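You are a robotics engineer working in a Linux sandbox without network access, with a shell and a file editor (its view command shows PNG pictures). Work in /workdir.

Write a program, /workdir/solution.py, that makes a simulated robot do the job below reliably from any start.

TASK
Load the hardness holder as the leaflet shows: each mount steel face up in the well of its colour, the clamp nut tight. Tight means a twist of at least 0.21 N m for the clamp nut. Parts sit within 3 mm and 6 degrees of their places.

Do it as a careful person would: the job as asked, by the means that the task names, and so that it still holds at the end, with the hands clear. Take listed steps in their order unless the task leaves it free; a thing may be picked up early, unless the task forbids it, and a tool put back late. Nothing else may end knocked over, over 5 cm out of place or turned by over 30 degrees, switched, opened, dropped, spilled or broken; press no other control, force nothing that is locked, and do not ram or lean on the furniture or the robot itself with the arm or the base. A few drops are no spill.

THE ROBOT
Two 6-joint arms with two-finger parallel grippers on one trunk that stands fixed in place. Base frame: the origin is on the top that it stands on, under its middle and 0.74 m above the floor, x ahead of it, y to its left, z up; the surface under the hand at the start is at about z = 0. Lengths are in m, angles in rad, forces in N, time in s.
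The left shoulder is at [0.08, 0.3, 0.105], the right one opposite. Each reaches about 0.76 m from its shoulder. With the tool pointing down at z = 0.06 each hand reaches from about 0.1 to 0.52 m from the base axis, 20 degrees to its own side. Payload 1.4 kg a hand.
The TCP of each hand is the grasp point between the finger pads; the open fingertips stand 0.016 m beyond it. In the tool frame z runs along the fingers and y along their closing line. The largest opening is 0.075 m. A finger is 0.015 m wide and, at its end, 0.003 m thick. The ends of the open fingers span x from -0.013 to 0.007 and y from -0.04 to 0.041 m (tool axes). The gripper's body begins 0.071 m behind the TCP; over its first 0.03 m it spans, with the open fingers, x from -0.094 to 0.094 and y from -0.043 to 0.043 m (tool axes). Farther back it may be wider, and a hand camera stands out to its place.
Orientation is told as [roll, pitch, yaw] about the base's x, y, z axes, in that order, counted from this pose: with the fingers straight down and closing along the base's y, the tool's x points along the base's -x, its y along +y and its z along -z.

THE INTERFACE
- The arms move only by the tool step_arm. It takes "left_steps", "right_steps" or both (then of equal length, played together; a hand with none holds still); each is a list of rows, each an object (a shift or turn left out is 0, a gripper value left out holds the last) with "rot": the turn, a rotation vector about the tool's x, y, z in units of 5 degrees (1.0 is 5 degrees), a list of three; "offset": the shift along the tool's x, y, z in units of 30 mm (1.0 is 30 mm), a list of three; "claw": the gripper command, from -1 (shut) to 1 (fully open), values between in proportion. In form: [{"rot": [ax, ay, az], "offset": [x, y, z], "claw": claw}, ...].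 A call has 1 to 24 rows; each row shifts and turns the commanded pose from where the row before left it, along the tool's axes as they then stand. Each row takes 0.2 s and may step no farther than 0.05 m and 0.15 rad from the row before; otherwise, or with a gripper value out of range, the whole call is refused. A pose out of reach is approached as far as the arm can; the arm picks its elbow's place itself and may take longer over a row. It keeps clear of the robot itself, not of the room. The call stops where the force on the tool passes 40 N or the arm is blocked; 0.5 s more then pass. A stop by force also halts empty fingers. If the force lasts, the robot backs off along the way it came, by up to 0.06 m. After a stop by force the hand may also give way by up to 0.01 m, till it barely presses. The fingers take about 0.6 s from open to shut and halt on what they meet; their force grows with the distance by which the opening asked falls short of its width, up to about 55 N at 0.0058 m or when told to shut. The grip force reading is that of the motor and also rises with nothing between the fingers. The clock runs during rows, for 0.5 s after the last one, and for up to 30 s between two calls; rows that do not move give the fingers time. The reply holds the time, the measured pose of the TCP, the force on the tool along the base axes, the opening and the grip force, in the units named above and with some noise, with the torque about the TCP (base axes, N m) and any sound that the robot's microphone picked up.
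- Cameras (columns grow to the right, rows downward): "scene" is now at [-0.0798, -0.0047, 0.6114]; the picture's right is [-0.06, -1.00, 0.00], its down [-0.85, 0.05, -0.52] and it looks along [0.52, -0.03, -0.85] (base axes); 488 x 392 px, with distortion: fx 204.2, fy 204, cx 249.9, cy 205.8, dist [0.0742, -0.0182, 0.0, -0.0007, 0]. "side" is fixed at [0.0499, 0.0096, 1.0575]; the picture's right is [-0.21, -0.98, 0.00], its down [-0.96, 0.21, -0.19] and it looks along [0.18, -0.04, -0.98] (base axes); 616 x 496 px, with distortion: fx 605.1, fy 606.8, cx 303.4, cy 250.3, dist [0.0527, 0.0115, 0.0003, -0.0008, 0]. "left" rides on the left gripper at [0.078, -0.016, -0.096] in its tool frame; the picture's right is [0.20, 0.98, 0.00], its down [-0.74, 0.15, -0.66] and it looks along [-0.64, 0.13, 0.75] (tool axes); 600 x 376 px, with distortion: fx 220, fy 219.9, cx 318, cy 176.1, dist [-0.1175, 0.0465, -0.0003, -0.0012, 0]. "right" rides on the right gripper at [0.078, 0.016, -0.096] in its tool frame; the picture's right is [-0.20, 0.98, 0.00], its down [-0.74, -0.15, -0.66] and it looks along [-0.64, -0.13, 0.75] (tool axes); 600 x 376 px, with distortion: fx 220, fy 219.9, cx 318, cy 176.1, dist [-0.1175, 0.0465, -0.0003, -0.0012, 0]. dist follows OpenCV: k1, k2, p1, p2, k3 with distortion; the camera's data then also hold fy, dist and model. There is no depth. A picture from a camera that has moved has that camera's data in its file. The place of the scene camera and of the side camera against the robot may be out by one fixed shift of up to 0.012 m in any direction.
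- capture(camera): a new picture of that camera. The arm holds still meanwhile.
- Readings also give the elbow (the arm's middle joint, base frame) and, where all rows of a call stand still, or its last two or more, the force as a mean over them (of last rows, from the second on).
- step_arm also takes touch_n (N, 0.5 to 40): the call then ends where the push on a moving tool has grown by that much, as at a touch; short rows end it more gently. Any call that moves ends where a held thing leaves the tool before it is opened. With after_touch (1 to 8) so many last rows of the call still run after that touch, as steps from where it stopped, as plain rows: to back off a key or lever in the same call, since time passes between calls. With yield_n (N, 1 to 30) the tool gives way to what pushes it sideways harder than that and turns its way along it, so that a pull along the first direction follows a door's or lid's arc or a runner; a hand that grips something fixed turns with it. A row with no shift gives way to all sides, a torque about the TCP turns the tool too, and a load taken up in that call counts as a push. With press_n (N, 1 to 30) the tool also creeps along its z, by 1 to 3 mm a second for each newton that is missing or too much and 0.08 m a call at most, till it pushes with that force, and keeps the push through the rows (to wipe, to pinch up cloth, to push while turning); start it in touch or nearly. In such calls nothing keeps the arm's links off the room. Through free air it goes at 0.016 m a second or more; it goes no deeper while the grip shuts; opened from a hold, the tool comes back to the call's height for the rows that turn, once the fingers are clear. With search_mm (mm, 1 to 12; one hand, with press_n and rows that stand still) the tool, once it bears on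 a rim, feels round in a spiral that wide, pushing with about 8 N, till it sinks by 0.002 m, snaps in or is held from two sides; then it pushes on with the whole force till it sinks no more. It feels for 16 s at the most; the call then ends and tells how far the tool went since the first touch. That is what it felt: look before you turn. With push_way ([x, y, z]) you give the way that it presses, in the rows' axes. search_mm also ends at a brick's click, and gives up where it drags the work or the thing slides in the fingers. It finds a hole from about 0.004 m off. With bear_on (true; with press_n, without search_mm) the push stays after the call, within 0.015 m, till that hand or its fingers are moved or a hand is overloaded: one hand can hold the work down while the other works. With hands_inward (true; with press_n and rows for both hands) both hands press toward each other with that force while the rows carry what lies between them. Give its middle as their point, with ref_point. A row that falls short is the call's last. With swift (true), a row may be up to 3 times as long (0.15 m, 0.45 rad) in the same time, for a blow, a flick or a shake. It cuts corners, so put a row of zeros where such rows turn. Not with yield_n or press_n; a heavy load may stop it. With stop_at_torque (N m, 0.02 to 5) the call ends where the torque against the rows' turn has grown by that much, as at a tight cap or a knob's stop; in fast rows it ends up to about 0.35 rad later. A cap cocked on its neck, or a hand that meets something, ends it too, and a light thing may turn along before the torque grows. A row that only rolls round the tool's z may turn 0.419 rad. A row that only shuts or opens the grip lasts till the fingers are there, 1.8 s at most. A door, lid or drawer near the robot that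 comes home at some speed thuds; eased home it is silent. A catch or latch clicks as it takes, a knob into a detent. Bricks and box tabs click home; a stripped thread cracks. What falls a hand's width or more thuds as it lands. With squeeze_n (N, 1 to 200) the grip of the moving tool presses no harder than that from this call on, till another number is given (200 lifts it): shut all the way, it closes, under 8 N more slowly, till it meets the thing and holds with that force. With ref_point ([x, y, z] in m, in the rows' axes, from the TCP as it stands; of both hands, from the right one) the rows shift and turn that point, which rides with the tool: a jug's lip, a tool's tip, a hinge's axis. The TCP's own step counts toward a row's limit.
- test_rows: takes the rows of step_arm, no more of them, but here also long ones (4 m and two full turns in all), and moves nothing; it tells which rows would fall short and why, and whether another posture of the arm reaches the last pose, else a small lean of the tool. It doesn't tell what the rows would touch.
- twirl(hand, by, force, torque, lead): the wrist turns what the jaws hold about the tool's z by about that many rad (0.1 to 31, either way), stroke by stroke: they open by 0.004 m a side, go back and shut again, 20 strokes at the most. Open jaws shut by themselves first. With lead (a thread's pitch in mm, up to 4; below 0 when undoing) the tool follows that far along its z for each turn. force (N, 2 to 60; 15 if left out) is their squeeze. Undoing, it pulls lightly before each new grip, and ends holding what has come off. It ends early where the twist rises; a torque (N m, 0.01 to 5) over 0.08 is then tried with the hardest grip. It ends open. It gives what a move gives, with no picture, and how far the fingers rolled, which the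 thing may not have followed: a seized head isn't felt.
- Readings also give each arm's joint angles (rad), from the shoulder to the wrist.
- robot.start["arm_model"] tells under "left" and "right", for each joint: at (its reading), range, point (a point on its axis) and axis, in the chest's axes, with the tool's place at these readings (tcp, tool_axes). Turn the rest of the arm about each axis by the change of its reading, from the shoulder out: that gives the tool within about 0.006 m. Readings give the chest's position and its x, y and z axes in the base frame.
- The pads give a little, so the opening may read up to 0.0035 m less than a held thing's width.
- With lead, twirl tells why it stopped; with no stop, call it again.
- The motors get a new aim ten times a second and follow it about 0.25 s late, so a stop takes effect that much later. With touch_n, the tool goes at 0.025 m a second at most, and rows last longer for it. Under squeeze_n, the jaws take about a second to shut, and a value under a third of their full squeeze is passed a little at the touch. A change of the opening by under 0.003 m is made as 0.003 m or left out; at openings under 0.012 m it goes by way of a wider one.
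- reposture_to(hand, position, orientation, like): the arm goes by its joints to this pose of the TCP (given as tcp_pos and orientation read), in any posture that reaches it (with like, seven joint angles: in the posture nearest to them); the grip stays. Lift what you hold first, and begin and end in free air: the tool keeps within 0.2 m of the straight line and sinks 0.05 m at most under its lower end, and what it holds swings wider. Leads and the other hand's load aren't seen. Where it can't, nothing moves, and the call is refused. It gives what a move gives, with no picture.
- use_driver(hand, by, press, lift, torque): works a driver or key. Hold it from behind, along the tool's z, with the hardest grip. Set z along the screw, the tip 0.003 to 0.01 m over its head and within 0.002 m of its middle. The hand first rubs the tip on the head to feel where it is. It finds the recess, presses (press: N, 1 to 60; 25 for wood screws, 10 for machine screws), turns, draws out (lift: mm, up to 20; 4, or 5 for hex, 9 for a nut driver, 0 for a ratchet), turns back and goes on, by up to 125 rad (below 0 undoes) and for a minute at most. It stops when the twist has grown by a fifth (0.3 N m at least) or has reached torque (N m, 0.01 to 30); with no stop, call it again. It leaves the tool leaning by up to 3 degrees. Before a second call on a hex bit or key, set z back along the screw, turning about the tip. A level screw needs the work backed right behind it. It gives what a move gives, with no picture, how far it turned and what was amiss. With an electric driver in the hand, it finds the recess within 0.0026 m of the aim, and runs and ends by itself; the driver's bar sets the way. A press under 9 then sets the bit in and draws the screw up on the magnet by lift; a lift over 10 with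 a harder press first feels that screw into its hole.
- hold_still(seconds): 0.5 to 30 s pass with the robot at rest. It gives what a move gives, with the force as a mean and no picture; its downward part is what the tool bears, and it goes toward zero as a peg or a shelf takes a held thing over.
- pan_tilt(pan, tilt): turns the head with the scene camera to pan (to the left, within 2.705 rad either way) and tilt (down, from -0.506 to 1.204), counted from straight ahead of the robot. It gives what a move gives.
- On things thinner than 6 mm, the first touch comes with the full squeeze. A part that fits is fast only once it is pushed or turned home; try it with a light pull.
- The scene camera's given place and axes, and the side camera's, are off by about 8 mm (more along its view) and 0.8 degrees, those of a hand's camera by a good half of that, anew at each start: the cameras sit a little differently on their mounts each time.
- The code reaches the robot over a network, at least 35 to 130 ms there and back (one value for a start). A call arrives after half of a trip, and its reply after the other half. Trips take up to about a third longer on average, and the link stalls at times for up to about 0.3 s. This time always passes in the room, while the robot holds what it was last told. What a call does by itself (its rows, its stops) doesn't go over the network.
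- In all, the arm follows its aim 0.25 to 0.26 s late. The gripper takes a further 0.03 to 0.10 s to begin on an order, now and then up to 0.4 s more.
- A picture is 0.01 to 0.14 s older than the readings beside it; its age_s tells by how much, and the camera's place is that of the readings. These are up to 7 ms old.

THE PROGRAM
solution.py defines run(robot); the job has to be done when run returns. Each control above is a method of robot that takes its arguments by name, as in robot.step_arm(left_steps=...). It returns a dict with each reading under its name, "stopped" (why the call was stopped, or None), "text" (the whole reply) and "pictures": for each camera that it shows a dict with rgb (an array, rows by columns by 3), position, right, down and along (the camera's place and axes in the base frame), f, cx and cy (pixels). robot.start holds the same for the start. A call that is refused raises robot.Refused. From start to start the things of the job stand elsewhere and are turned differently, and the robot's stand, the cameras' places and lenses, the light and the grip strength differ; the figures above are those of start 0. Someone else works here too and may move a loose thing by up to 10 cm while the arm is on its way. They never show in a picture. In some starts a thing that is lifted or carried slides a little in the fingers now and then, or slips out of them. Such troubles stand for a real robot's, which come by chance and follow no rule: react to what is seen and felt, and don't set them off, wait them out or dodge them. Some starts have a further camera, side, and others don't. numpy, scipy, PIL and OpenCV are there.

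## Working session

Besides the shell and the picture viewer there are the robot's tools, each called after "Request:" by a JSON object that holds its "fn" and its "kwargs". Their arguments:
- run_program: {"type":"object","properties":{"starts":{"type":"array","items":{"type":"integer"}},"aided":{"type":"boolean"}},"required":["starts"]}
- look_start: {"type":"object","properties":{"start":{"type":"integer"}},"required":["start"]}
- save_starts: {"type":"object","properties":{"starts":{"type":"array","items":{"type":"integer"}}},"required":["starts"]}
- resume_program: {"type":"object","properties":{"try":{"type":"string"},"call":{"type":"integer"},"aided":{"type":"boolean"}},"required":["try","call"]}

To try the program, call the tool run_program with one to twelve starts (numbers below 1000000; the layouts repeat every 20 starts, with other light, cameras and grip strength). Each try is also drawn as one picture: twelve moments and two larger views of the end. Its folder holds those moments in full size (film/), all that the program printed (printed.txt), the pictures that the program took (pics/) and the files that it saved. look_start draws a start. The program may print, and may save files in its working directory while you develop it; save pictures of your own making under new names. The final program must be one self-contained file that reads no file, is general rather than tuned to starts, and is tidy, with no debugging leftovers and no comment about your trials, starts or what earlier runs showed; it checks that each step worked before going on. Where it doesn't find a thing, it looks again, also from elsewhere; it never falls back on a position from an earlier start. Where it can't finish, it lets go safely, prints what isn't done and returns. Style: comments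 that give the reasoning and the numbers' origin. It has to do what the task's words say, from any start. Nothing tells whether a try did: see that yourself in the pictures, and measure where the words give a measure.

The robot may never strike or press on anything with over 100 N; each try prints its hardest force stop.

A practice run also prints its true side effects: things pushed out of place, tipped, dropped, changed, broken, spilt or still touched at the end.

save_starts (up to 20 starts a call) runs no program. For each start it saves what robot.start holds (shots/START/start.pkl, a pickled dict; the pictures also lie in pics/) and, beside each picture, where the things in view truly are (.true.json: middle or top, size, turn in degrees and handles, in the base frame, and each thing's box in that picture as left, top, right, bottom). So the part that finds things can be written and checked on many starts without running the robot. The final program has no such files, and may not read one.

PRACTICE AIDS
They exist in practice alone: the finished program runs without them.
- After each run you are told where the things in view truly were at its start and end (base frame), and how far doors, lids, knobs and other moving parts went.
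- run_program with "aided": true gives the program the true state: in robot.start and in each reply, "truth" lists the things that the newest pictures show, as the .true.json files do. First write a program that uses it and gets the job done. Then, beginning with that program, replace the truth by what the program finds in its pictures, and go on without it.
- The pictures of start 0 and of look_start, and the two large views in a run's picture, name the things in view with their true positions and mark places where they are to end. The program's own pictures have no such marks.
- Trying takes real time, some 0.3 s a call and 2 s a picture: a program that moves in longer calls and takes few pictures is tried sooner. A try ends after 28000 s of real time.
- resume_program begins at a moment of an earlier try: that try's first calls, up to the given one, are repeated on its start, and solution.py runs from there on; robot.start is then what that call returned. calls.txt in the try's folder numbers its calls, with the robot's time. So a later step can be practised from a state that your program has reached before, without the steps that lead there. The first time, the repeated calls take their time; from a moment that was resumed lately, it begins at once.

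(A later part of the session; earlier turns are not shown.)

```bash
cd /workdir && cat src/a_geom.py src/c_world.py
```

```text
"""Load the hardness holder as its leaflet shows.

Order of work: six mounts, two guide pins, window cover, washer, clamp nut.

The arms are soft and their readings are off by degrees, so nothing is done on readings alone.
Each hand camera is calibrated against its own fingers, and every picture is matched against the
known edges of the holder and its board. That keeps an error model of each arm up to date, and a
part, the fingers and the part's seat are always measured in one and the same picture.

Unless said otherwise, lengths are in m and poses are in the holder's frame: origin on the table
under the stud, x towards the leaflet, z up. Sizes of things were measured in camera pictures.
"""
import functools
import itertools

import cv2
import numpy as np
from scipy.spatial.transform import Rotation

# ------------------------------------------------------------------------------------------------
# Geometry and kinematics
# ------------------------------------------------------------------------------------------------

UP = np.array([0., 0., 1.])
DOWN = np.diag([-1., 1., -1.])      # tool axes with the fingers down and closing along y
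SIDE = {'left': 1, 'right': -1}

# The chain of robot.start['arm_model'], written as six turns about coordinate axes, each followed
# by a link. The limits are the model's ranges in these angles, less a margin for the joints' lag.
JOINT_AXES = (2, 1, 1, 1, 0, 2)
LINKS = np.array([[.02, 0, 0], [0, 0, .264], [.245, 0, .06], [0, 0, -.074], [0, 0, 0],
                  [-.044, 0, -.1663]])
JOINT_LOW = np.array([-2.3, -1.47, -1.48, -3.04, -1.47, -2.0])
JOINT_HIGH = np.array([2.3, 1.99, 1.0, -.085, 1.47, 2.0])


def unit(v):
    return v / (np.linalg.norm(v, axis=-1, keepdims=True) + 1e-12)


def wrap(angle, period=2 * np.pi):
    return (angle + period / 2) % period - period / 2


def turn(axis, angle):
    """Rotation matrices about a coordinate axis, for any array of angles."""
    c, s = np.cos(angle), np.sin(angle)
    i, j = (axis + 1) % 3, (axis + 2) % 3
    R = np.zeros(np.shape(angle) + (3, 3))
    R[..., axis, axis] = 1
    R[..., i, i], R[..., i, j], R[..., j, i], R[..., j, j] = c, -s, s, c
    return R


def rotation(vector):
    return cv2.Rodrigues(np.array(vector, float))[0]


def rotation_vector(R):
    return Rotation.from_matrix(R).as_rotvec()


def apply(R, v):
    return np.einsum('...ij,...j->...i', R, v)


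def transposed(R):
    return np.swapaxes(R, -1, -2)


def tilt(R):
    """Angle between the z axis of these frames and the vertical."""
    return np.arccos(np.clip(R[..., 2, 2], -1, 1))


def spin(R):
    """Their turn about the vertical, once they are tipped upright."""
    return np.arctan2(R[..., 1, 0] - R[..., 0, 1], R[..., 0, 0] + R[..., 1, 1])


def tipped_to(axis):
    """The smallest rotation that takes the vertical to this axis."""
    across = np.cross(UP, axis) + [1e-9, 0, 0]
    return rotation(unit(across) * np.arccos(np.clip(axis[2], -1, 1)))


def chain(q):
    """Tool pose, joint places and joint axes from the arm's shoulder, for arrays of postures."""
    p, R, places, axes = np.zeros(q.shape[:-1] + (3,)), np.eye(3), [], []
    for j, axis in enumerate(JOINT_AXES):
        R = R @ turn(axis, q[..., j])
        places.append(p)
        axes.append(R[..., axis])
        p = p + R @ LINKS[j]
    return p, R @ DOWN, np.stack(places, -2), np.stack(axes, -2)


def inverse(p, R):
    """Elbow-up joint angles for tool poses, and how far (m) each lies inside the arm's reach."""
    wrist = p - R @ DOWN @ LINKS[5]
    swing = np.arctan2(wrist[..., 1], wrist[..., 0])
    M = turn(2, -swing) @ R @ DOWN
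    pitch = np.arctan2(M[..., 0, 2], M[..., 2, 2])
    u = np.hypot(wrist[..., 0], wrist[..., 1]) - LINKS[0, 0] - LINKS[3, 2] * np.sin(pitch)
    v = wrist[..., 2] - LINKS[3, 2] * np.cos(pitch)
    upper, fore, d = LINKS[1, 2], np.linalg.norm(LINKS[2]), np.hypot(u, v)
    lift = np.arctan2(u, v) - np.arccos(np.clip(
        (upper ** 2 + d ** 2 - fore ** 2) / (2 * upper * d), -1, 1))
    elbow = np.arccos(np.clip((d ** 2 - upper ** 2 - fore ** 2) / (2 * upper * fore), -1, 1)) \
        - np.arctan2(LINKS[2, 0], LINKS[2, 2])
    q = np.stack([swing, lift, elbow, pitch - lift - elbow,
                  -np.arcsin(np.clip(M[..., 1, 2], -1, 1)),
                  np.arctan2(M[..., 1, 0], M[..., 1, 1])], -1)
    return q, upper + fore - d


def joint_margin(q):
    return np.minimum(q - JOINT_LOW, JOINT_HIGH - q).min(-1)


def gravity_torques(q):
    """Rough joint loads (N m); they only give the shape of the links' sag, whose size is fitted."""
    _, R, places, axes = chain(q)
    centres = [(places[..., j, :] + places[..., j + 1, :]) / 2 for j in (1, 2, 3)]
    centres += [places[..., 4, :] + depth * R[..., 2] for depth in (.02, .07)]
    torques = np.zeros(q.shape)
    for link, (centre, mass) in enumerate(zip(centres, (1.3, 1.0, .4, .35, .6)), 2):
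        arm = centre[..., None, :] - places[..., :link, :]
        torques[..., :link] += 9.81 * mass * (axes[..., :link, 1] * arm[..., 0]
                                              - axes[..., :link, 0] * arm[..., 1])
    return torques


# ------------------------------------------------------------------------------------------------
# The holder, its board and the parts
# ------------------------------------------------------------------------------------------------

# Boxes as (low x, low y, high x, high y, top).
BOARD = (-.0898, -.33, .1595, .33, .010)
PLATE = (-.08, -.085, .08, .085, .030)
# Upright cylinders as (x, y, radius, top): the stud, two empty pin stands and the washer's stand.
STUD = (0., 0., .005, .079)
STANDS = [(.085, .14, .0108, .0205), (.085, .20, .0108, .0205), (-.05, .265, .0108, .018)]
WELL_CIRCLE, RING_INNER, RING_OUTER = .054, .0162, .0216
PIN_CIRCLE, PIN_HOLE = .066, .0065
FLOOR = .022        # of the wells and of the pins' holes
COVER_SEAT = FLOOR + .020       # the cover lies on the mounts
# The wells' colours (RGB), counter-clockwise from 30 degrees.
COLOURS = {'green': (60, 160, 90), 'blue': (70, 120, 200), 'yellow': (240, 200, 60),
           'white': (240, 240, 240), 'black': (40, 40, 40), 'red': (210, 70, 70)}
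WELLS = {name: turn(2, np.radians(30 + 60 * k)) @ [WELL_CIRCLE, 0, PLATE[4]]
         for k, name in enumerate(COLOURS)}
PLATE_GREY = 80
COVER_RADIUS, COVER_PLATE, WINDOW, BORE = .078, .005, .0127, .0056
# Each kind of part as cylinders on one axis, the widest first: middle, radius and height.
SOLIDS = {'mount': [(0, .015, .020)], 'pin': [(0, .006, .034)], 'washer': [(0, .0146, .004)],
          'cover': [(-.0075, COVER_RADIUS, COVER_PLATE), (0, .018, .020)],
          'nut': [(.0025, .0175, .011), (0, .011, .016)]}
BRIGHT_RINGS = [name for name in COLOURS if name != 'black']


def fixture_edges(eye):
    """The edges of holder and board that stand out cleanly when seen from this place."""
    edges = []
    for name in BRIGHT_RINGS:
        step = np.subtract(COLOURS[name], PLATE_GREY)
        edges += [circle(WELLS[name], RING_OUTER, 40, -step),
                  circle(WELLS[name], RING_INNER, 28, step)]
    # Only edges that fall away from the camera: at the others a side face and its shadow blur
    # together. The board is grey and the table is brown, hence a step from blue to red.
    for (x0, y0, x1, y1, top), step, spacing in ((PLATE, ANY, .006), (BOARD, (1, 0, -1), .007)):
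        corners = np.array([[x1, y1, top], [x0, y1, top], [x0, y0, top], [x1, y0, top]])
        for a, b in zip(corners, np.roll(corners, -1, 0)):
            if unit(np.cross(b - a, UP)) @ (eye - a) < -.005:
                edges.append(line(a, b, int(np.linalg.norm(b - a) / spacing), step))
    for x, y, radius, top in STANDS[:2]:
        away = np.arctan2(y - eye[1], x - eye[0])
        edges.append(arc([x, y, top], radius, away + np.linspace(-1.3, 1.3, 10), (-1, -1, -1)))
    return np.vstack(edges)


def inside(box, xy, margin=0.):
    return ((xy[..., :2] > np.subtract(box[:2], margin))
            & (xy[..., :2] < np.add(box[2:4], margin))).all(-1)


def ground(xy):
    """Height of the plate, the board or the table at these places."""
    return np.where(inside(PLATE, xy), PLATE[4], np.where(inside(BOARD, xy), BOARD[4], 0.))


def behind_cylinder(eye, points, centre, axis, radius, height):
    """Which points a cylinder hides from the eye."""
    start, rays = eye - centre, points - eye
    rise = rays @ axis
    caps = (np.array([[-.5], [.5]]) * height - start @ axis) / np.where(rise == 0, 1e-9, rise)
    enter, leave = np.maximum(caps.min(0), 0), np.minimum(caps.max(0), .995)
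    start, rays = start - (start @ axis) * axis, rays - rise[:, None] * axis
    nearest = np.clip(-(rays @ start) / ((rays ** 2).sum(1) + 1e-12), enter, leave)
    return (enter < leave) & (np.linalg.norm(start + nearest[:, None] * rays, axis=1) < radius)


def behind_plate(eye, points):
    low, high = np.array([*PLATE[:2], 0]), np.array([*PLATE[2:4], PLATE[4] - .001])
    faces = (np.array([low, high])[:, None] - eye) / (points - eye + 1e-12)
    return faces.min(0).max(1) < np.minimum(faces.max(0).min(1), .99)


class Part:
    """A loose part. Its pose (p, R) has p in its middle and z along its axis; None if unknown."""

    def __init__(self, name, kind, colour):
        self.name, self.kind, self.colour, self.solids = name, kind, colour, SOLIDS[kind]
        # The radius by which it is gripped, and its whole height.
        self.radius = self.solids[kind == 'cover'][1]
        self.height = self.solids[-1][2]
        self.forget()

    def forget(self):
        self.p = self.R = None
        self.seated = self.ill_held = False
        self.steel = None       # 'seen' or 'inferred' once z is known to be a mount's steel face
        self.quality, self.doubts = 0., 0   # of the sighting behind the pose; misses since then

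    def rise(self, R):
        """Height of its middle over its lowest point."""
        cosine = R[..., 2, 2]
        return np.max([radius * np.sqrt(np.maximum(1 - cosine ** 2, 0)) - middle * cosine
                       + height / 2 * np.abs(cosine) for middle, radius, height in self.solids], 0)


class World:
    """What is known of the parts, and the two questions asked of it: hidden? and how clear?"""

    def __init__(self):
        self.mounts = [Part(name + ' mount', 'mount', name) for name in COLOURS]
        self.pins = [Part(name + ' guide pin', 'pin', 'brass') for name in ('first', 'second')]
        self.cover = Part('window cover', 'cover', 'white')
        self.washer = Part('washer', 'washer', 'brass')
        self.nut = Part('clamp nut', 'nut', 'black')
        self.parts = self.mounts + self.pins + [self.cover, self.washer, self.nut]
        self.posts = [STUD] + STANDS
        self.last_seen = np.zeros(3)        # where a search should begin
        self.mirages = []       # sightings that came to nothing when looked at from near by

    def missing(self):
        return [part for part in self.parts if part.p is None]

    def loose(self):
        return [part for part in self.parts if not part.seated]

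    def cylinders(self, but=()):
        """Middle, axis, radius and height of everything round."""
        for x, y, radius, top in self.posts:
            yield np.array([x, y, top / 2]), UP, radius, top
        for part in self.parts:
            if part.p is not None and part not in but:
                for z, radius, height in part.solids:
                    yield part.p + z * part.R[:, 2], part.R[:, 2], radius, height

    def hidden(self, eye, points, but=()):
        hidden = behind_plate(eye, points)
        for centre, axis, radius, height in self.cylinders(but):
            # A point on the cylinder's own rim is not behind it.
            own = np.linalg.norm(np.cross(points - centre, axis), axis=1) - radius
            own = (np.abs(own) < 3e-4) & (np.abs((points - centre) @ axis) < height / 2 + 3e-4)
            hidden |= behind_cylinder(eye, points, centre, axis, radius + .0015, height) & ~own
        return hidden

    def clearance(self, points, but=()):
        """Distance of points from the nearest thing, below zero inside it.

        Height counts double: it is held more surely than place, and a touch from above is mild.
        """
        def gap(aside, above):
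            return np.where((aside > 0) & (above > 0), np.hypot(aside, 2 * above),
                            np.maximum(aside, 2 * above))

        x, y, z = np.moveaxis(points, -1, 0)
        # The leaflet stands 2 cm or more behind the board and leans back by 27 degrees.
        clear = np.minimum(2 * z, BOARD[2] + .02 + .5 * z - x)
        for x0, y0, x1, y1, top in (BOARD, PLATE):
            aside = np.maximum(np.maximum(x0 - x, x - x1), np.maximum(y0 - y, y - y1))
            clear = np.minimum(clear, gap(aside, z - top))
        for centre, axis, radius, height in self.cylinders(but):
            offset = points - centre
            along = offset @ axis
            aside = np.sqrt(np.maximum((offset ** 2).sum(-1) - along ** 2, 0)) - radius
            if abs(axis[2]) > .98:
                clear = np.minimum(clear, gap(aside, offset[..., 2] - height / 2))
            else:
                clear = np.minimum(clear, np.maximum(aside, np.abs(along) - height / 2))
        return clear


def over_clutter(points):
    """Height of points over the heaps of cloth that may lie 5 cm or more off the board's ends."""
    beyond = np.abs(points[..., 1]) - BOARD[3] - .05
    return points[..., 2] - np.minimum(1.5 * beyond, np.where(points[..., 1] > 0, .15, .06))


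def find_rings(view, low, high, yaws, slack):
    """Look for the five bright rings in their pattern, over the given stretch of the table.

    Each ring may lie up to `slack` grid steps off its place in the pattern. Gives the rings'
    middles, the pattern's turn and a merit from 0 to 1.
    """
    pitch = .002
    points, image = view.plan_view(low, high, PLATE[4], pitch)
    radius = np.hypot(*np.mgrid[-13:14, -13:14]) * pitch
    off = np.abs(radius - (RING_INNER + RING_OUTER) / 2)
    band, beside = off < .0025, (off > .004) & (off < .008)
    ringness = cv2.filter2D(image, -1, (band / band.sum() - beside / beside.sum()))
    ringness *= view.shows(points)[..., None]
    maps = []
    for name in BRIGHT_RINGS:
        # Only the part of the response that has the ring's own colour counts.
        own = ringness @ unit(np.subtract(COLOURS[name], PLATE_GREY))
        own = np.maximum(own - np.sqrt(np.maximum((ringness ** 2).sum(-1) - own ** 2, 0)), 0)
        maps.append((own / (own + 20)).astype(np.float32))
    window = np.ones((2 * slack + 1,) * 2)
    loose = [cv2.dilate(m, window) for m in maps]
    best = (-1,)
    for yaw in yaws:
        shifts = [np.round((turn(2, yaw) @ WELLS[name])[:2] / pitch).astype(int)
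                  for name in BRIGHT_RINGS]
        total = np.mean([np.roll(m, -shift, (0, 1)) for m, shift in zip(loose, shifts)], 0)
        if total.max() > best[0]:
            best = total.max(), yaw, np.add(np.unravel_index(total.argmax(), total.shape), shifts)
    merit, yaw, cells = best
    middles = []
    for m, cell in zip(maps, cells):
        near = (cell + np.argwhere(window) - slack) % m.shape
        middles.append(points[tuple(near[m[tuple(near.T)].argmax()])])
    return np.array(middles), yaw, merit


def locate_holder(picture):
    """The holder's place and turn in the robot's frame from a scene picture, or None."""
    view = View(picture)
    middles, yaw, merit = find_rings(view, (.05, -.5), (.65, .5), np.radians(range(0, 360, 3)), 1)
    if merit < .25:
        return None
    pattern = np.array([WELLS[name] for name in BRIGHT_RINGS])
    origin = (middles - pattern @ turn(2, yaw).T).mean(0)
    edges = fixture_edges(turn(2, -yaw) @ (view.p - origin))

    def pose(z):
        return origin + [.005 * z[0], .005 * z[1], 0], turn(2, yaw + .05 * z[2])

    return pose(Fit(view, lambda z: moved(edges, *pose(z)), 3, (4, 3, 2, 2)).z)
```

```bash
cd /workdir && cat src/h_job.py src/w_run.py
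```

```text
# ------------------------------------------------------------------------------------------------
# The job
# ------------------------------------------------------------------------------------------------

SQUEEZE = 45            # N; the parts are solid, and this keeps them from swivelling at a touch
THREAD_PITCH = 1.5      # mm


class GiveUp(Exception):
    """The job cannot be carried on; the message says what is not done."""


class Job:
    def __init__(self, robot):
        self.robot, self.world, self.arms, self.arm = robot, World(), [], None

    def run(self):
        self.set_up()
        world = self.world
        self.search(world.parts, whole=True)
        mounts = {part: Seat(part, WELLS[part.colour], FLOOR, PLATE[4], .0008, [0.], self.arms)
                  for part in world.mounts}
        pins = {part: Seat(part, (x, 0), FLOOR, PLATE[4], .0007, YAWS, self.arms)
                for part, x in zip(world.pins, (PIN_CIRCLE, -PIN_CIRCLE))}
        self.load(mounts)
        self.load(pins)
        floor = COVER_SEAT
        for part, yaws in ((world.cover, [0, np.pi]), (world.washer, YAWS)):
            self.load({part: Seat(part, (0, 0), floor, STUD[3], .0008, yaws, self.arms)})
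            floor += part.height
        if STOP_BEFORE_NUT: return  #D
        nearest = min(self.arms, key=lambda arm: np.linalg.norm(arm.foot[:2]))
        self.load({world.nut: Seat(world.nut, (0, 0), floor, STUD[3], .0008, YAWS, [nearest])})
        self.park()

    # -- the arms take turns --

    def set_up(self):
        picture = self.robot.start['pictures']['scene']
        for pan, head_tilt in ((0, 1.), (-.3, .9), (.3, .9), (0, 1.2), (None, None)):
            found = locate_holder(picture)
            if found:
                break
            if pan is None:
                raise GiveUp('the holder was not found, so nothing is loaded')
            self.robot.pan_tilt(pan=pan, tilt=head_tilt)
            picture = self.robot.capture(camera='scene')['pictures']['scene']
        for hand in ('right', 'left'):
            arm = Arm(self.robot, hand, self.world, *found)
            arm.calibrate_camera(self.robot.start['pictures'][hand])
            p, R = arm.pose()
            arm.glide(p + [-.02, 0, .05], R)
            self.arms.append(arm)

    def park(self):
        """Swing the working arm out and up, where it is out of the other's way and view."""
        if self.arm:
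            self.arm.travel(np.array([.5 * self.arm.side, .1, -.1, -.25, 0, 0]))
        self.arm = None

    def use(self, arm):
        if self.arm is not arm:
            self.park()
        self.arm, tried = arm, []
        while not arm.anchored:
            cost, posture, ray = viewpoint(arm, np.array([0, .02 * arm.side, PLATE[4]]), .26,
                                           tried=tried)
            if len(tried) > 4 or np.isinf(cost):
                raise GiveUp(f'the {arm.hand} hand camera does not find the holder')
            tried.append(ray)
            arm.travel(posture)
            arm.look()

    def recover(self):
        """After a stop: draw back upwards, and make sure of the commanded pose again."""
        arm = self.arm
        if arm and not arm.in_step:
            try:
                p, R = arm.pose()
                arm.glide(p + .03 * UP, R, free=False)
            except Interrupted:
                pass
            arm.resync()

    # -- looking --

    def look_at(self, target, distance, wanted=-UP, tried=None):
        """A picture of the target from the hand that is best placed, or None if there is none."""
        tried = [] if tried is None else tried
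        choices = [viewpoint(arm, target, distance, wanted, tried) + (arm,) for arm in self.arms]
        cost, posture, ray, arm = min(choices, key=lambda c: c[0] + .8 * (c[3] is not self.arm))
        if np.isinf(cost):
            return None
        tried.append(ray)
        try:
            self.use(arm)
            arm.travel(posture, gap=WIDEST)
        except Interrupted:
            self.recover()
            return None
        return arm.look()

    def search(self, wanted, whole=False):
        """Look over the bench till these parts are found, outwards from where one was last seen.

        The `whole` search covers the board and its surroundings first in any case, from the left.
        """
        world, sightings = self.world, []
        spots = np.mgrid[-.16:.161:.04, -.42:.421:.04, 0:1].reshape(3, -1).T
        spots[:, 2] = ground(spots) + .01
        usual = np.abs(spots[:, 1] - .02) < .37
        order = (np.abs(spots[:, 1]) + (spots[:, 1] < -.03) + 2 * ~usual if whole
                 else np.linalg.norm(spots - world.last_seen, axis=1))
        tried = []
        for least in (.5, .35):
            unseen = np.ones(len(spots), bool)
            while unseen.any():
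                if not (whole and (unseen & usual).any()):
                    assign(world, sightings, least if whole else .6)
                    if all(part.p is not None for part in wanted):
                        return
                first = np.flatnonzero(unseen)[order[unseen].argmin()]
                near = unseen & (np.linalg.norm(spots - spots[first], axis=1) < .13)
                unseen[first] = False
                view = self.look_at(spots[near].mean(0), .26, tried=list(tried))
                if view:
                    sightings += observe(view, world, world.loose())
                    ray = spots - view.p
                    unseen &= ~(view.shows(circle([0, 0, 0], .018, 4)[:, None, :3] + spots).all(0)
                                & (np.linalg.norm(ray, axis=1) < .36) & (unit(ray)[:, 2] < -.68)
                                & ~behind_plate(view.p, spots))
                    note('search', [p.name for p in world.missing()])  #D
            assign(world, sightings, least)
            if all(part.p is not None for part in wanted):
                return
            # The second round looks on a slant, which brings other glare and other shadows.
            tried, whole = [-UP], False

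    def inspect(self, part):
        """Look closely at a part, from several sides if need be, till its steel face is known."""
        tried, votes = [], 0
        for attempt in range(5):
            axis = part.R[:, 2] * (-1) ** attempt
            wanted = -unit(UP + axis) if abs(axis[2]) < .5 else -axis * np.sign(axis[2])
            view = self.look_at(part.p, .19, wanted, tried)
            if view:
                part.quality = 0.
                before = part.p
                observe(view, self.world, self.near(part.p))
                note('inspect', part)  #D
                if part.p is None:
                    self.world.mirages.append(((part.kind, part.colour), before))
                    return
                if part.quality and (part.kind != 'mount' or part.steel == 'seen'):
                    return
                R = facing(view, part.p, part.R)
                marks = part.quality and face_marks(view, part, part.p, R)
                if marks and marks[0] < .2:
                    votes -= np.sign(R[:, 2] @ part.R[:, 2])
                # Two looks at a plain end, and none at the other, put the steel on that other.
                if abs(votes) > 1:
                    break
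        if votes:
            part.R, part.steel = part.R if votes > 0 else part.R @ DOWN, 'inferred'

    def near(self, p):
        return [part for part in self.world.loose() if part is not self.arm.held
                and part.p is not None and np.linalg.norm(part.p - p) < part.solids[0][1] + .09]

    # -- one part after another --

    def load(self, seats):
        """Seat these parts, each time the one that is easiest to get hold of."""
        def awkwardness(part):
            if part.p is None:
                return -1
            return min([np.inf] + [cost for arm in self.arms for cost in grips(arm, part)[0][:1]])

        while not all(part.seated for part in seats):
            part = min((part for part in seats if not part.seated), key=awkwardness)
            self.bring(part, seats[part])

    def bring(self, part, seat):
        """Move a part to its seat, by whatever steps that takes; with no seat, just out of the way."""
        for _ in range(24):
            try:
                if self.arm and self.arm.held:
                    if self.put(part, seat) and (part.seated or not seat):
                        return
                elif part.p is None:
                    self.search([part])
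                    if part.p is None:
                        raise GiveUp(f'the {part.name} was not found')
                elif part.doubts or not part.quality or (part.kind == 'mount' and not part.steel):
                    self.inspect(part)
                    part.quality, part.doubts = part.quality or 1., 0
                    part.steel = part.steel or (part.p is not None and 'inferred')
                else:
                    self.pick(part, seat)
            except Interrupted as why:
                note('INTERRUPTED', why)  #D
                self.recover()
        raise GiveUp(f'the {part.name} would not go to its place')

    def pick(self, part, seat):
        world = self.world
        move = plan(world, self.arms, part, seat, {arm: grips(arm, part) for arm in self.arms})
        note('plan', part, move)  #D
        if np.isinf(move.cost):
            raise GiveUp(f'there is no way to take the {part.name}')
        arm = move.arm
        self.use(arm)

        def target(back):
            p, R = grip_pose(part, part.p, part.R, move.yaw, move.pitch)
            return p + back * unit(UP - R[2, 1] * R[:, 1]), R

        def measure(parts):
            view = arm.look()
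            fit, part.quality = track(view, world, part), 0.
            observe(view, world, [other for other in parts if other is not part or not fit])
            if fit:
                adopt(view, part, fit.p, fit.R)
                part.quality, part.doubts = 1., 0
            note('  pick', part, arm, part.p is not None and target(0))  #D
            if part.p is None or not part.quality:
                part.doubts += 1
                raise Interrupted('the part is not where it was')

        # The aim will lie about 12 mm under the tool, and it is the aim that the robot judges.
        arm.travel(arm.solve(*target(.035))[0], gap=opening(part),
                   beyond=[arm.solve(*target(-.012))[0]])
        before = part.p
        measure(self.near(part.p))
        now = plan(world, self.arms, part, seat, {arm: grips(arm, part, [move.yaw], [move.pitch])})
        if now.cost > move.cost + 2.5 or np.linalg.norm(part.p - before) > .02:
            raise Interrupted('things are not as they were seen before')
        for back in (.017, 0):
            for _ in range(3):
                arm.glide(*target(back), stride=.015)
                measure([part])
                (p, R), (wanted, _) = arm.pose(), target(back)
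                if (np.abs((p - wanted) @ R) < ([.004, .003, .004] if back else [.002, .003, .0015])).all():
                    break
        arm.set_fingers(0, squeeze_n=SQUEEZE)
        arm.send([{}] * 2)
        p, R = arm.pose()
        note('  shut %.1f' % (arm.gap * 1e3))  #D
        # The pads give, so the reading is up to 3.5 mm short of the width.
        if not -.0055 < arm.gap - 2 * part.radius < .002:
            self.let_go(part, opening(part))
            part.quality = 0.
            raise Interrupted('the fingers did not close on the part')
        place = R.T @ (part.p - p)
        arm.held, arm.grip = part, (place * [1, 0, 1], R.T @ part.R)
        self.feel()
        arm.glide(p + .03 * UP, R, stride=.015)
        self.feel()
        # Pinched by its very edge, it would swivel at the first touch.
        reach = abs((arm.grip[0] - PINCH) @ arm.grip[1][:, 2])
        part.ill_held = reach > part.height / 2 + .001 + .002 * (part.kind == 'washer')

    def feel(self):
        """Take a picture, and measure both the arm and the part that it holds."""
        arm = self.arm
        seen = measure_grip(arm.look(), arm)
        note('  feel', arm.held, arm)  #D
        return seen

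    def let_go(self, part, gap):
        """Open the fingers, and draw them up clear of the part."""
        arm = self.arm
        arm.held = None
        arm.set_fingers(gap)
        p, R = arm.pose()
        arm.glide(p + .04 * unit(UP - R[2, 1] * R[:, 1]), R, stride=.015, free=False)

    def put(self, part, seat):
        """Put the held part in its seat if this grip allows, else down on the board."""
        arm = self.arm
        ways = (np.zeros(1), np.zeros(1), np.zeros(1), arm.grip[0][None], arm.grip[1][None])
        move = plan(self.world, self.arms, part, seat, {arm: ways})
        note('put', part, move)  #D
        if np.isinf(move.cost):
            raise GiveUp(f'there is nowhere to put the {part.name}')
        if move.final:
            self.insert(part, seat, move)
        else:
            self.set_down(part, move)
        return True

    def holding_at(self, p, R):
        """The tool's pose that puts the held part in this one."""
        place, axes = self.arm.grip
        return p - R @ axes.T @ place, R @ axes.T

    def set_down(self, part, move):
        arm, world = self.arm, self.world
        arm.travel(arm.solve(*self.holding_at(move.p + .025 * UP, move.R))[0],
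                   beyond=[arm.solve(*self.holding_at(move.p - .012 * UP, move.R))[0]])
        view = arm.look()
        measure_grip(view, arm)
        observe(view, world, self.near(move.p))
        if any(np.linalg.norm((centre - move.p)[:2]) < radius + part.solids[0][1] + .008
               for centre, _, radius, _ in world.cylinders([part])):
            raise Interrupted('the spot is no longer free')
        arm.glide(*self.holding_at(move.p + .006 * UP, move.R), stride=.015)
        self.feel()
        # Aiming 3 mm too low makes sure of the touch and presses with some 3 N.
        p, R = arm.pose()
        arm.glide(p - (part.p[2] - part.rise(part.R) - BOARD[4] + .003) * UP, R, stride=.006,
                  free=False)
        arm.carry_along()
        if tilt(part.R) < 1:
            part.R = turn(2, spin(part.R))
        else:
            part.R = rotation(np.cross(part.R[:, 2], unit(part.R[:, 2] * [1, 1, 0]))) @ part.R
        part.p = np.r_[part.p[:2], BOARD[4] + part.rise(part.R)]
        part.quality, part.ill_held = 0., False
        self.let_go(part, opening(part))
        observe(arm.look(), world, [part])
        note('  set down', part)  #D

    def line_up(self, part, seat, R, first):
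        """Bring the held part to 1.5 mm over its seat's rim. Gives how far it is off the middle.

        A joint that reverses stops some mm off, but one that keeps its way stops where it did the
        step before. So all six come in from one side in even steps, which teach their lags.
        """
        arm = self.arm

        def posture(steps):
            p, tool = self.holding_at(seat.p + (seat.rim - seat.floor + .0015) * UP, R)
            q = arm.solve(p, tool)[0]
            step = q - arm.solve(p + .005 * UP, tool)[0]
            step = np.where(np.abs(step) > .004, step, np.copysign(.004, np.round(step, 3) + 1e-6))
            return np.clip(q - steps * step + BACKLASH * np.sign(step), JOINT_LOW, JOINT_HIGH)

        if first:
            arm.travel(posture(5.5), posture(3), beyond=[arm.solve(
                *self.holding_at(seat.p - .012 * UP, R))[0]])
            self.feel()
        else:
            arm.follow([posture(3.5)], stride=.015)
        for steps in (2, 1, 0):
            arm.follow([posture(steps)], stride=.015)
            if steps < 2:
                self.feel()
        return np.linalg.norm((part.p - part.height / 2 * part.R[:, 2] - seat.p)[:2])

    def sink(self, part, level, beyond):
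        """Lower the held part straight down till its underside should be at this level.

        The aim goes `beyond` it, and the arm gives 1 N for each mm. Tells how far it falls short.
        """
        arm = self.arm
        p, R = arm.pose()
        arm.glide(p - (part.p[2] - part.height / 2 - level + beyond) * UP, R, stride=.008, free=False)
        self.feel()
        return part.p[2] - part.height / 2 - level

    def insert(self, part, seat, move):
        arm = self.arm
        stuck = 0
        for attempt in range(8):
            miss = self.line_up(part, seat, move.R, attempt == 0)
            note('  lined up %.1f' % (miss * 1e3), 'yaw %.1f' % np.degrees(wrap(spin(part.R) - spin(move.R))))  #D
            if miss > seat.play * (1 + .4 * attempt):
                continue
            if part.kind == 'nut':
                return self.screw_on(part, seat)
            if self.sink(part, seat.rim - .006, .001) < .003:
                break
            note('  STUCK')  #D
            stuck += 1
            if stuck > 2:
                part.ill_held = True
                raise Interrupted('the part must have shifted in the fingers')
        else:
            raise Interrupted('the part does not go in')
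        if part.kind == 'cover':
            self.sink(part, FLOOR + self.world.pins[0].height + .002, 0)
            for twist in (0, .02, -.02, .04, -.04):
                p, R = arm.pose()
                error = wrap(spin(move.R) - spin(part.R))
                note('  cover yaw %.2f' % np.degrees(error))  #D
                if twist or abs(error) > .008:
                    arm.glide(p, turn(2, error + twist) @ R, free=False)
                if self.sink(part, seat.floor + .008, .001) < .003:
                    break
                note('  STUCK on pins')  #D
        self.sink(part, seat.floor, .003)
        self.let_go(part, 2 * part.radius + .007)
        self.check(part, seat)

    def check(self, part, seat):
        """See whether the part that was let go is in its seat; if not, find out where it is."""
        view, tried = self.arm.look(), []
        for _ in range(3):
            if view:
                fit = refit(view, self.world, part, (seat.p, turn(2, spin(part.R))),
                            np.diag([.0007, .0007, .0005]), [0, 0, .02 * (part.kind == 'cover')])
                note('  check %.2f %d' % (fit.support, fit.used), (fit.p - seat.p) * 1e3)  #D
                if fit.support > .6 and np.linalg.norm(fit.p - seat.p) < .002:
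                    adopt(view, part, fit.p, fit.R)
                    part.seated = True
                    note('SEATED', part)  #D
                    return
            view = self.look_at(seat.p, .18, unit(np.array([0, 0, -1.5]) + unit((seat.p - self.arm.foot) * [1, 1, 0])), tried)
        self.world.last_seen = seat.p
        part.forget()

    def screw_on(self, part, seat):
        raise GiveUp('nut')


def run(robot):
    job = Job(robot)
    try:
        job.run()
    except GiveUp as why:
        print('Not done:', why)
```

```bash
cd /workdir && cat src/d_arm.py
```

```text
# ------------------------------------------------------------------------------------------------
# An arm that knows where its fingers truly are
# ------------------------------------------------------------------------------------------------

WIDEST = .075
PINCH = np.array([0, 0, .011])      # the spot on the pads that is to meet a part
# The right hand's camera as specified (columns: right, down, along); the left is its mirror image.
CAMERA_PLACE = np.array([.078, .016, -.096])
CAMERA_AXES = np.array([[-.2030, .9792, 0], [-.7386, -.1530, -.6566], [-.6429, -.1332, .7543]]).T
# Corners of the two fingers, as x, y outwards from the pad, z. In order: tip, two kinks and root
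# of the outer front edge; both ends of the back edge; both ends of the inner front edge.
FINGERS = 1e-3 * np.array([
    [[6.5, 2.4, 14.6], [6.7, 7.3, -13.7], [6.7, 24.7, -55.5], [8.4, 23.6, -62.1],
     [-10.3, -.3, 8.3], [-48., 1.4, -41.6], [6.3, -.7, 11.8], [6.1, 3.5, -62.1]],
    [[6.6, 2.5, 14.6], [6.6, 7.4, -13.2], [6.2, 23.2, -50.2], [4.7, 24.8, -62.9],
     [-6.9, -.1, 12.], [-51.3, 2.2, -38.1], [4.5, .4, 15.], [5.5, 4.5, -62.]]])
# The finger's cross-sections for clearance, as z, back x, thickness.
FINGER_SECTIONS = 1e-3 * np.array([[15, -5, 3], [8, -10, 4], [0, -16, 5], [-10, -24, 7],
                                   [-20, -32, 10], [-31, -40, 15], [-42, -49, 20], [-60, -52, 25]])
# The hand as balls (x, y, z, radius), sized to agree with what test_rows calls meeting the body.
HAND_BALLS = np.array([[0, .03, 0, .011], [0, -.03, 0, .011], [-.02, .04, -.05, .026],
                       [-.02, -.04, -.05, .026], [-.038, .029, -.085, .058],
                       [-.038, -.029, -.085, .058], [.07, 0, -.11, .033], [-.044, 0, -.166, .035],
                       [-.044, 0, -.24, .055]])

# A joint stays behind its aim by about this much (rad) when moving up or down; refined as it moves.
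JOINT_LAG = 1e-3 * np.array([[7, 20, 21, 24, 19, 15], [-7, -24, -21, -25, -19, -15]])
BACKLASH = .0022
# The unknowns of an arm's error model and their spread: joint zeros, sag per load at joints 2 to 5,
# shift of the base, shift and turn of the tool, and a rest that changes from posture to posture.
ZEROS, SAG, BASE, TOOL, TOOL_TURN, REST = (
    slice(*ends) for ends in itertools.pairwise((0, 6, 10, 13, 16, 19, 25)))
ERROR_SPREAD = 1e-3 * np.array([20, 25, 25, 50, 50, 50, 1.5, 3, 8, 8, 10, 10, 5, 1, 1, 1, 5, 5, 5,
                                2, 3, 3, 6, 6, 6])
USUAL_SAG = 1e-3 * np.array([1, 3, 12, 12])


class Interrupted(Exception):
    """A move ended early, so the step that it belonged to has to begin again."""


@functools.lru_cache(64)
def gripper_points(gap):
    """Points on the fingers, and on the body and the camera behind them, in the tool's frame."""
    fingers = [(x, side * (gap / 2 + out), z) for z, back, thick in FINGER_SECTIONS
               for side in (1, -1) for x, out in [(.007, 0), (back, 0)]
               + [(x, thick) for x in np.linspace(.007, back, 2 + int(-back / .012))]]
    body = [(x, y, z) for x, wide in ((-.094, .043), (-.045, .062), (0, .062), (.045, .043),
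                                      (.094, .043))
            for y in (-wide, 0, wide) for z in (-.071, -.11)]
    return np.array(fingers), np.array(body)


def as_rows(p, R):
    """The rows of step_arm that lead through these poses."""
    shifts = apply(transposed(R[:-1]), p[1:] - p[:-1]) / .03
    turns = rotation_vector(transposed(R[:-1]) @ R[1:]) / np.radians(5)
    return [{'offset': shift.tolist(), 'rot': rot.tolist()} for shift, rot in zip(shifts, turns)]


class Arm:
    """One arm with its gripper and camera. Postures q are joint readings; poses are true ones."""

    def __init__(self, robot, hand, world, origin, heading):
        self.robot, self.hand, self.world, self.side = robot, hand, world, SIDE[hand]
        self.shoulder = np.array([.06, .3 * self.side, .105])    # in the robot's frame
        self.heading, self.foot = heading.T, heading.T @ (self.shoulder - origin)
        self.lag, self.play, self.q = JOINT_LAG.copy(), np.zeros(6), None
        self.read(robot.start)
        self.aim, self.in_step = self.q.copy(), True    # the commanded posture, and if it is sure
        self.barred = []                    # postures that the robot has refused
        self.held = self.grip = None        # the part in the fingers and its pose in the tool
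        self.anchored = False
        # The readings are nearly right in the start posture, whatever the joints' zeros are.
        tip, _, places, axes = chain(self.q)
        spread = np.diag(ERROR_SPREAD)
        spread[BASE, ZEROS] = -self.heading @ np.cross(axes, tip - places).T * ERROR_SPREAD[ZEROS]
        self.errors, self.covariance = np.zeros(len(spread)), spread @ spread.T
        self.errors[SAG] = USUAL_SAG
        self.errors[BASE] = self.heading @ tip + self.foot - self.pose()[0]
        self.q_seen = self.q
        mirror = np.diag([1, -self.side, 1])
        self.camera_place = mirror @ CAMERA_PLACE
        self.camera_axes = Rotation.from_matrix(
            mirror @ CAMERA_AXES @ np.diag([-self.side, 1, 1])).as_matrix()
        # A picture tells where the tool was read when it was taken, through the nominal mount.
        view, (tip, R) = View(robot.start['pictures'][hand]), chain(self.q)[:2]
        self.nominal = (self.camera_place, view.R.T @ R,
                        view.p - R @ self.camera_place - tip - self.shoulder)

    # -- the error model --

    def read(self, reply):
        def reading(name):
            return np.array(reply[self.hand + '_' + name], float)

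        self.note(reading('tcp_pos'),
                  Rotation.from_euler('xyz', reading('orientation')).as_matrix() @ DOWN)
        self.gap, self.reply = float(reading('finger_gap')), reply
        self.force, self.torque = reading('contact_force'), reading('torque')

    def note(self, p, R):
        """Take in a reading of the tool's pose, given in the robot's frame."""
        q = inverse(p - self.shoulder, R)[0]
        if self.q is not None:
            self.play = np.clip(self.play + (q - self.q) / BACKLASH, -1, 1)
        self.q = q

    def offsets(self, errors, torques, play):
        """True joint angles less their readings."""
        return (errors[ZEROS] + errors[REST] + np.r_[0, errors[SAG], 0] * torques
                - BACKLASH * play)

    def pose(self, q=None, errors=None, torques=None):
        """The tool's true pose, now or in other postures."""
        q, play = (self.q, self.play) if q is None else (q, 0)
        errors = self.errors if errors is None else errors
        torques = gravity_torques(q) if torques is None else torques
        p, R = chain(q + self.offsets(errors, torques, play))[:2]
        return ((p + R @ errors[TOOL]) @ self.heading.T + self.foot + errors[BASE],
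                self.heading @ R @ rotation(errors[TOOL_TURN]))

    def solve(self, p, R):
        """Postures for true tool poses, and how far (about rad) each keeps from the limits."""
        R = self.heading.T @ R @ rotation(-self.errors[TOOL_TURN])
        p = (p - self.foot - self.errors[BASE]) @ self.heading - R @ self.errors[TOOL]
        q, spare = inverse(p, R)
        q = q - self.offsets(self.errors, gravity_torques(q), 0)
        return q, np.minimum(joint_margin(q), 20 * (spare - .006))

    # -- seeing --

    def finger_corners(self):
        return (FINGERS + [0, self.gap / 2, 0]) * [[[1, -self.side, 1]], [[1, self.side, 1]]]

    def calibrate_camera(self, picture):
        """Find how the camera sits on the gripper, from the outline of the open fingers."""
        view = View(picture)
        edges = np.vstack([line(corners[a], corners[b], count, ends=ends)
                           for corners in self.finger_corners()
                           for a, b, count, ends in ((1, 0, 8, (.05, .9)), (2, 1, 10, (.1, .9)),
                                                     (3, 2, 3, (.2, .8)), (4, 5, 14, (.05, .9)),
                                                     (6, 4, 3, (.15, .85)))])
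        view.p, view.R = self.camera_place, self.camera_axes
        # The mount is off by up to 12 mm, which is many pixels so near: try all shifts first.
        shifts = np.array(list(itertools.product(np.arange(-.014, .0141, .002), repeat=3)))
        pixels, normals = view.project(edges[:, :3] - shifts[:, None]), view.normals(edges)[1]
        soft = cv2.GaussianBlur(view.image, (0, 0), 1.2)
        slope = np.linalg.norm(view.sample(pixels + normals, soft)
                               - view.sample(pixels - normals, soft), axis=-1)
        shift = shifts[(slope / (slope + 12)).mean(1).argmax()]

        def model(z):
            view.p = self.camera_place + .005 * z[:3]
            view.R = self.camera_axes @ rotation(.005 * z[3:])
            return edges

        Fit(view, model, 6, (4, 3, 2, 2), start=np.r_[shift / .005, 0, 0, 0])
        self.camera_place, self.camera_axes = view.p, view.R

    def mask_gripper(self, view):
        view.p, view.R = self.camera_place, self.camera_axes
        for corners in self.finger_corners():
            back_root = corners[5] * [1, 1, 0] + [0, 0, -.07]
            for faces in (corners[[0, 1, 4, 5, 6, 7]], [*corners[[1, 2, 3, 5, 7]], back_root]):
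                outline = cv2.convexHull(view.project(np.array(faces)).round().astype(np.int32))
                cv2.fillConvexPoly(view.mask, outline, 1)
        view.mask[int(view.project(np.array([-.05, 0, -.045]))[1]):] = 1
        view.mask = cv2.dilate(view.mask, np.ones((7, 7)))

    def look(self):
        """Take a picture, and let holder and board in it correct the arm's error model."""
        view = View(self.robot.capture(camera=self.hand)['pictures'][self.hand])
        place, axes, shift = self.nominal
        self.note(view.p - view.R @ axes @ place - shift, view.R @ axes)
        self.mask_gripper(view)
        # The rest error is forgotten over a move of about 0.3 rad, and a little at every picture.
        fade = np.ones(len(self.errors))
        fade[REST] = .9 * np.exp(-np.linalg.norm(self.q - self.q_seen) / .3)
        self.errors, self.q_seen = self.errors * fade, self.q
        self.covariance = (self.covariance * np.outer(fade, fade)
                           + np.diag((1 - fade ** 2 + 1e-5) * ERROR_SPREAD ** 2))
        spread, torques = np.linalg.cholesky(self.covariance), gravity_torques(self.q)

        def place_camera(z):
            p, R = self.pose(errors=self.errors + spread @ z, torques=torques)
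            view.p, view.R = p + R @ self.camera_place, R @ self.camera_axes

        def model(z):
            place_camera(z)
            return edges

        def usable(points):
            near = np.linalg.norm(points - view.p, axis=1) < .5
            hidden = self.world.hidden(view.p, points)
            if cover.seated:
                hidden &= (points[:, 2] < COVER_SEAT - .001) | self.world.hidden(view.p, points, [cover])
            return view.shows(points) & near & ~hidden

        start, reaches = np.zeros(len(spread)), (5, 3, 2, 2)
        place_camera(start)
        self.carry_along()
        edges, cover = fixture_edges(view.p), self.world.cover
        if cover.seated:        # it hides the rings, but stud and pins hold it to about 0.5 mm
            edges = np.vstack([edges, moved(outline(cover, cover.R.T @ (view.p - cover.p)),
                                            cover.p, cover.R)])
        if not self.anchored:
            start, reaches = self.first_guess(view, place_camera), (8, 6, 4, 3, 2, 2)
        fit = Fit(view, model, len(spread), reaches, usable, start)
        if fit.support < .75:       # near things may lie further off than the search has reached
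            wide = Fit(view, model, len(spread), (16, 11, 7, 4, 3, 2, 2), usable, start)
            fit = wide if wide.support > fit.support + .05 else fit
        view.trusted = fit.support > .45 and fit.used > (30 if self.anchored else 200)
        view.fit = fit  #D
        if view.trusted:
            self.errors = self.errors + spread @ fit.z
            self.covariance = spread @ np.linalg.solve(fit.information, spread.T)
            self.anchored = True
        place_camera(np.zeros(len(spread)))
        self.carry_along()
        return view

    def first_guess(self, view, place_camera):
        """At first the camera may be off by 7 degrees: start from the pattern of the rings."""
        middles = find_rings(view, (-.16, -.16), (.16, .16), np.radians(range(-12, 13, 3)), 3)[0]
        pixels = view.project(middles)
        pattern = np.array([WELLS[name] for name in BRIGHT_RINGS])

        def miss(z):
            place_camera(z)
            return (view.project(pattern) - pixels).ravel() / 2     # good to about 2 px

        z = np.zeros(len(self.errors))
        for _ in range(5):
            now = miss(z)
            J = np.stack([(miss(z + 1e-3 * e) - now) * 1e3 for e in np.eye(len(z))], 1)
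            z = z - np.linalg.solve(J.T @ J + np.eye(len(z)), J.T @ now + z)
        return z

    def carry_along(self):
        if self.held:
            p, R = self.pose()
            self.held.p, self.held.R = p + R @ self.grip[0], R @ self.grip[1]

    def let_slip(self):
        """The held part has gone; it is best looked for under where it was last."""
        self.world.last_seen, self.held = self.held.p, self.held.forget()

    # -- moving --

    def rows_to(self, aim, stride):
        """Rows that take the commanded pose to this posture, straight in the joints."""
        for count in itertools.count(1):
            rows = as_rows(*chain(np.linspace(self.aim, aim, count + 1))[:2])
            if all(.03 * np.linalg.norm(row['offset']) < stride
                   and np.radians(5) * np.linalg.norm(row['rot']) < .145 for row in rows):
                self.aim = aim
                return rows

    def send(self, rows, gap=None, **options):
        if gap is not None:
            rows = [dict(row, claw=float(np.clip(2 * gap / WIDEST - 1, -1, 1))) for row in rows]
        for first in range(0, len(rows), 24):
            reply = self.robot.step_arm(**{self.hand + '_steps': rows[first:first + 24]}, **options)
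            self.read(reply)
            self.carry_along()
            if self.held and self.gap < 2 * self.held.radius - .008:
                self.let_slip()
                self.aim, self.in_step = self.q, False
                raise Interrupted('a part has slipped out of the fingers')
            if reply['stopped'] or 'out of reach' in reply['text']:
                self.aim, self.in_step = self.q, False
                if not reply['stopped']:
                    self.barred.append(self.q)
                raise Interrupted(reply['stopped'] or 'out of reach')

    def follow(self, postures, stride=.035, gap=None, free=True, rest=2):
        """Go through these postures, leading each joint by what friction will hold it back.

        `stride` is the longest row, which sets the speed. In `free` air the lags are learnt anew.
        """
        rows, q, lead = [], self.q, self.aim - self.q
        travelled = np.zeros(6)
        for posture in postures:
            step = posture - q
            moving = np.abs(step) > .0012
            new_lead = np.where(moving, np.where(step > 0, self.lag[0], self.lag[1]), lead)
            # Wind the joints up first, so that they all set off together.
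            if np.abs(new_lead - lead).max() > .01:
                rows += self.rows_to(q + lead + .9 * (new_lead - lead), .045)
            q, lead = np.where(moving, posture, q), new_lead
            travelled = np.where(moving, step + travelled * (travelled * step > 0), travelled)
            rows += self.rows_to(q + lead, stride)
        self.send(rows + [{}] * rest, gap)
        if free:
            for j in np.flatnonzero(np.abs(travelled) > .003):
                way = int(travelled[j] < 0)
                seen = np.clip(self.aim[j] - self.q[j] - JOINT_LAG[way, j], -.02, .02)
                self.lag[way, j] += .6 * (JOINT_LAG[way, j] + seen - self.lag[way, j])

    def glide(self, p, R, **options):
        """Move the tool to a pose near by, along a straight line."""
        p0, R0 = self.pose()
        count = 1 + int(np.linalg.norm(p - p0) / .03)
        turned = rotation_vector(R0.T @ R)
        shares = np.arange(1, count + 1) / count
        q = self.solve(p0 + shares[:, None] * (p - p0),
                       R0 @ Rotation.from_rotvec(shares[:, None] * turned).as_matrix())[0]
        self.follow(self.past_backlash(q), **options)

    def past_backlash(self, q):
        """The readings at which the links truly stand as in these postures, coming from here."""
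        q = q + BACKLASH * np.clip((q - self.q) / BACKLASH + self.play, -1, 1)
        return np.clip(q, JOINT_LOW, JOINT_HIGH)

    def set_fingers(self, gap, **options):
        self.send([{}] * 3, gap, **options)

    def own_clearance(self, q):
        """Roughly how far postures keep the hand from the robot, which refuses to touch itself."""
        p, R, places, _ = chain(q)
        balls = p[..., None, :] + HAND_BALLS[:, :3] @ transposed(R) + self.shoulder
        other = self.shoulder * [1, -1, 1]
        rods = [(self.shoulder * [1, 1, 0], self.shoulder, .044), (other - UP, other + UP, .06),
                (places[..., 1:2, :] + self.shoulder, places[..., 2:3, :] + self.shoulder, .038),
                ([-.03, 0, 0], [-.03, 0, .055], .065), ([-.03, 0, 0], [-.1, 0, .6], .05)]
        clear = np.inf
        for a, b, radius in rods:
            along, offset = np.subtract(b, a), balls - a
            share = np.clip((offset * along).sum(-1) / (along ** 2).sum(-1), 0, 1)
            clear = np.minimum(clear, np.linalg.norm(offset - share[..., None] * along, axis=-1)
                               - radius - HAND_BALLS[:, 3])
        clear = clear.min(-1)
        for barred in self.barred:
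            clear = np.minimum(clear, .12 * np.linalg.norm(q - barred, axis=-1) - .026)
        return clear

    def clearances(self, q, gap, but=(), load=None):
        """For postures, the room of: the fingers, the rest of the hand, both over the cloth.

        `load` gives further points that ride with the tool, and `but` names parts to leave out.
        """
        p, R = self.pose(q)
        fingers, body = gripper_points(gap)
        if load is not None:
            body = np.vstack([body, load])
        fingers, body = (p[..., None, :] + points @ transposed(R) for points in (fingers, body))
        return (self.world.clearance(fingers, but).min(-1), self.world.clearance(body, but).min(-1),
                np.minimum(over_clutter(fingers).min(-1), over_clutter(body).min(-1)))

    def allows(self, postures):
        """Ask the robot about a way that comes near its own body."""
        way = np.vstack([self.aim, postures])
        samples = np.vstack([np.linspace(a, b, 24 // len(postures) + 1)[1:]
                             for a, b in zip(way, way[1:])])
        if self.own_clearance(samples).min() > .04:
            return True
        rows = as_rows(*chain(np.vstack([self.aim, samples]))[:2])
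        return 'fall short' not in self.robot.test_rows(**{self.hand + '_steps': rows})['text']

    def resync(self):
        """After a stop the commanded pose is unknown. Naming one outright settles it again."""
        p, R = self.pose()
        aim = np.clip(self.solve(p + .005 * UP, R)[0], JOINT_LOW, JOINT_HIGH)
        p, R = chain(aim)[:2]
        self.read(self.robot.reposture_to(
            hand=self.hand, position=list(p + self.shoulder),
            orientation=list(Rotation.from_matrix(R @ DOWN).as_euler('xyz')),
            like=list(self.reply[self.hand + '_joint angles'])))
        self.aim, self.in_step = aim, True

    def load(self):
        """Points on the rim of the held part, in the tool's frame."""
        if not self.held:
            return None
        rims = [circle([0, 0, z - height / 2], radius, 8 if radius < .02 else 24)
                for z, radius, height in self.held.solids]
        return moved(np.vstack(rims), *self.grip)[:, :3]

    def travel(self, *descent, gap=None, beyond=()):
        """Go up, across at the lowest height that is clear, and down through the given postures.

        The robot has to allow the postures `beyond` as well, which are to follow.
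        """
        p, R = self.pose(np.array([self.q, descent[0]]))
        load, wide = self.load(), max(self.gap, gap or 0)
        hand = np.vstack([*gripper_points(wide)] + ([load] if self.held else []))
        bottom = (p[:, None] + hand @ transposed(R))[..., 2].min(1)
        ways = []
        # 55 mm passes over a standing pin even where nobody knew of one. Swinging out by way of a
        # wider circle keeps the turning hand off the arm's own foot.
        for out, level in itertools.product((0, .06, .12), (.055, .075, .095, .12, .15, .18)):
            lifted = p + np.maximum(level - bottom, 0)[:, None] * UP
            start, end = self.solve(lifted, R)[0]
            wider = self.solve(lifted + out * unit((p - self.foot) * [1, 1, 0]), R)[0]
            way = np.clip([start, *wider[:2 * (out > 0)], end], JOINT_LOW, JOINT_HIGH)
            samples = np.vstack([np.linspace(a, b, 14) for a, b in zip(way, way[1:])])
            fingers, rest, clutter = self.clearances(samples, wide, [self.held], load)
            clear = np.min([fingers, rest, clutter + .02, self.own_clearance(samples)], 0)
            # The ends are given, so their want of room counts only by its share of the way.
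            cramped = np.maximum(.025 - clear, 0)
            ways.append((cramped.max() + cramped.mean() + .03 * level + .03 * out, way))
            if not cramped.any():
                break
        for _, way in sorted(ways, key=lambda entry: entry[0])[:6]:
            if self.allows([*way, *descent, *beyond]):
                return self.follow([*way, *descent], stride=.03 if self.held else .045, gap=gap)
        self.barred.append([*descent, *beyond][-1])
        raise Interrupted('the robot would meet itself')
```

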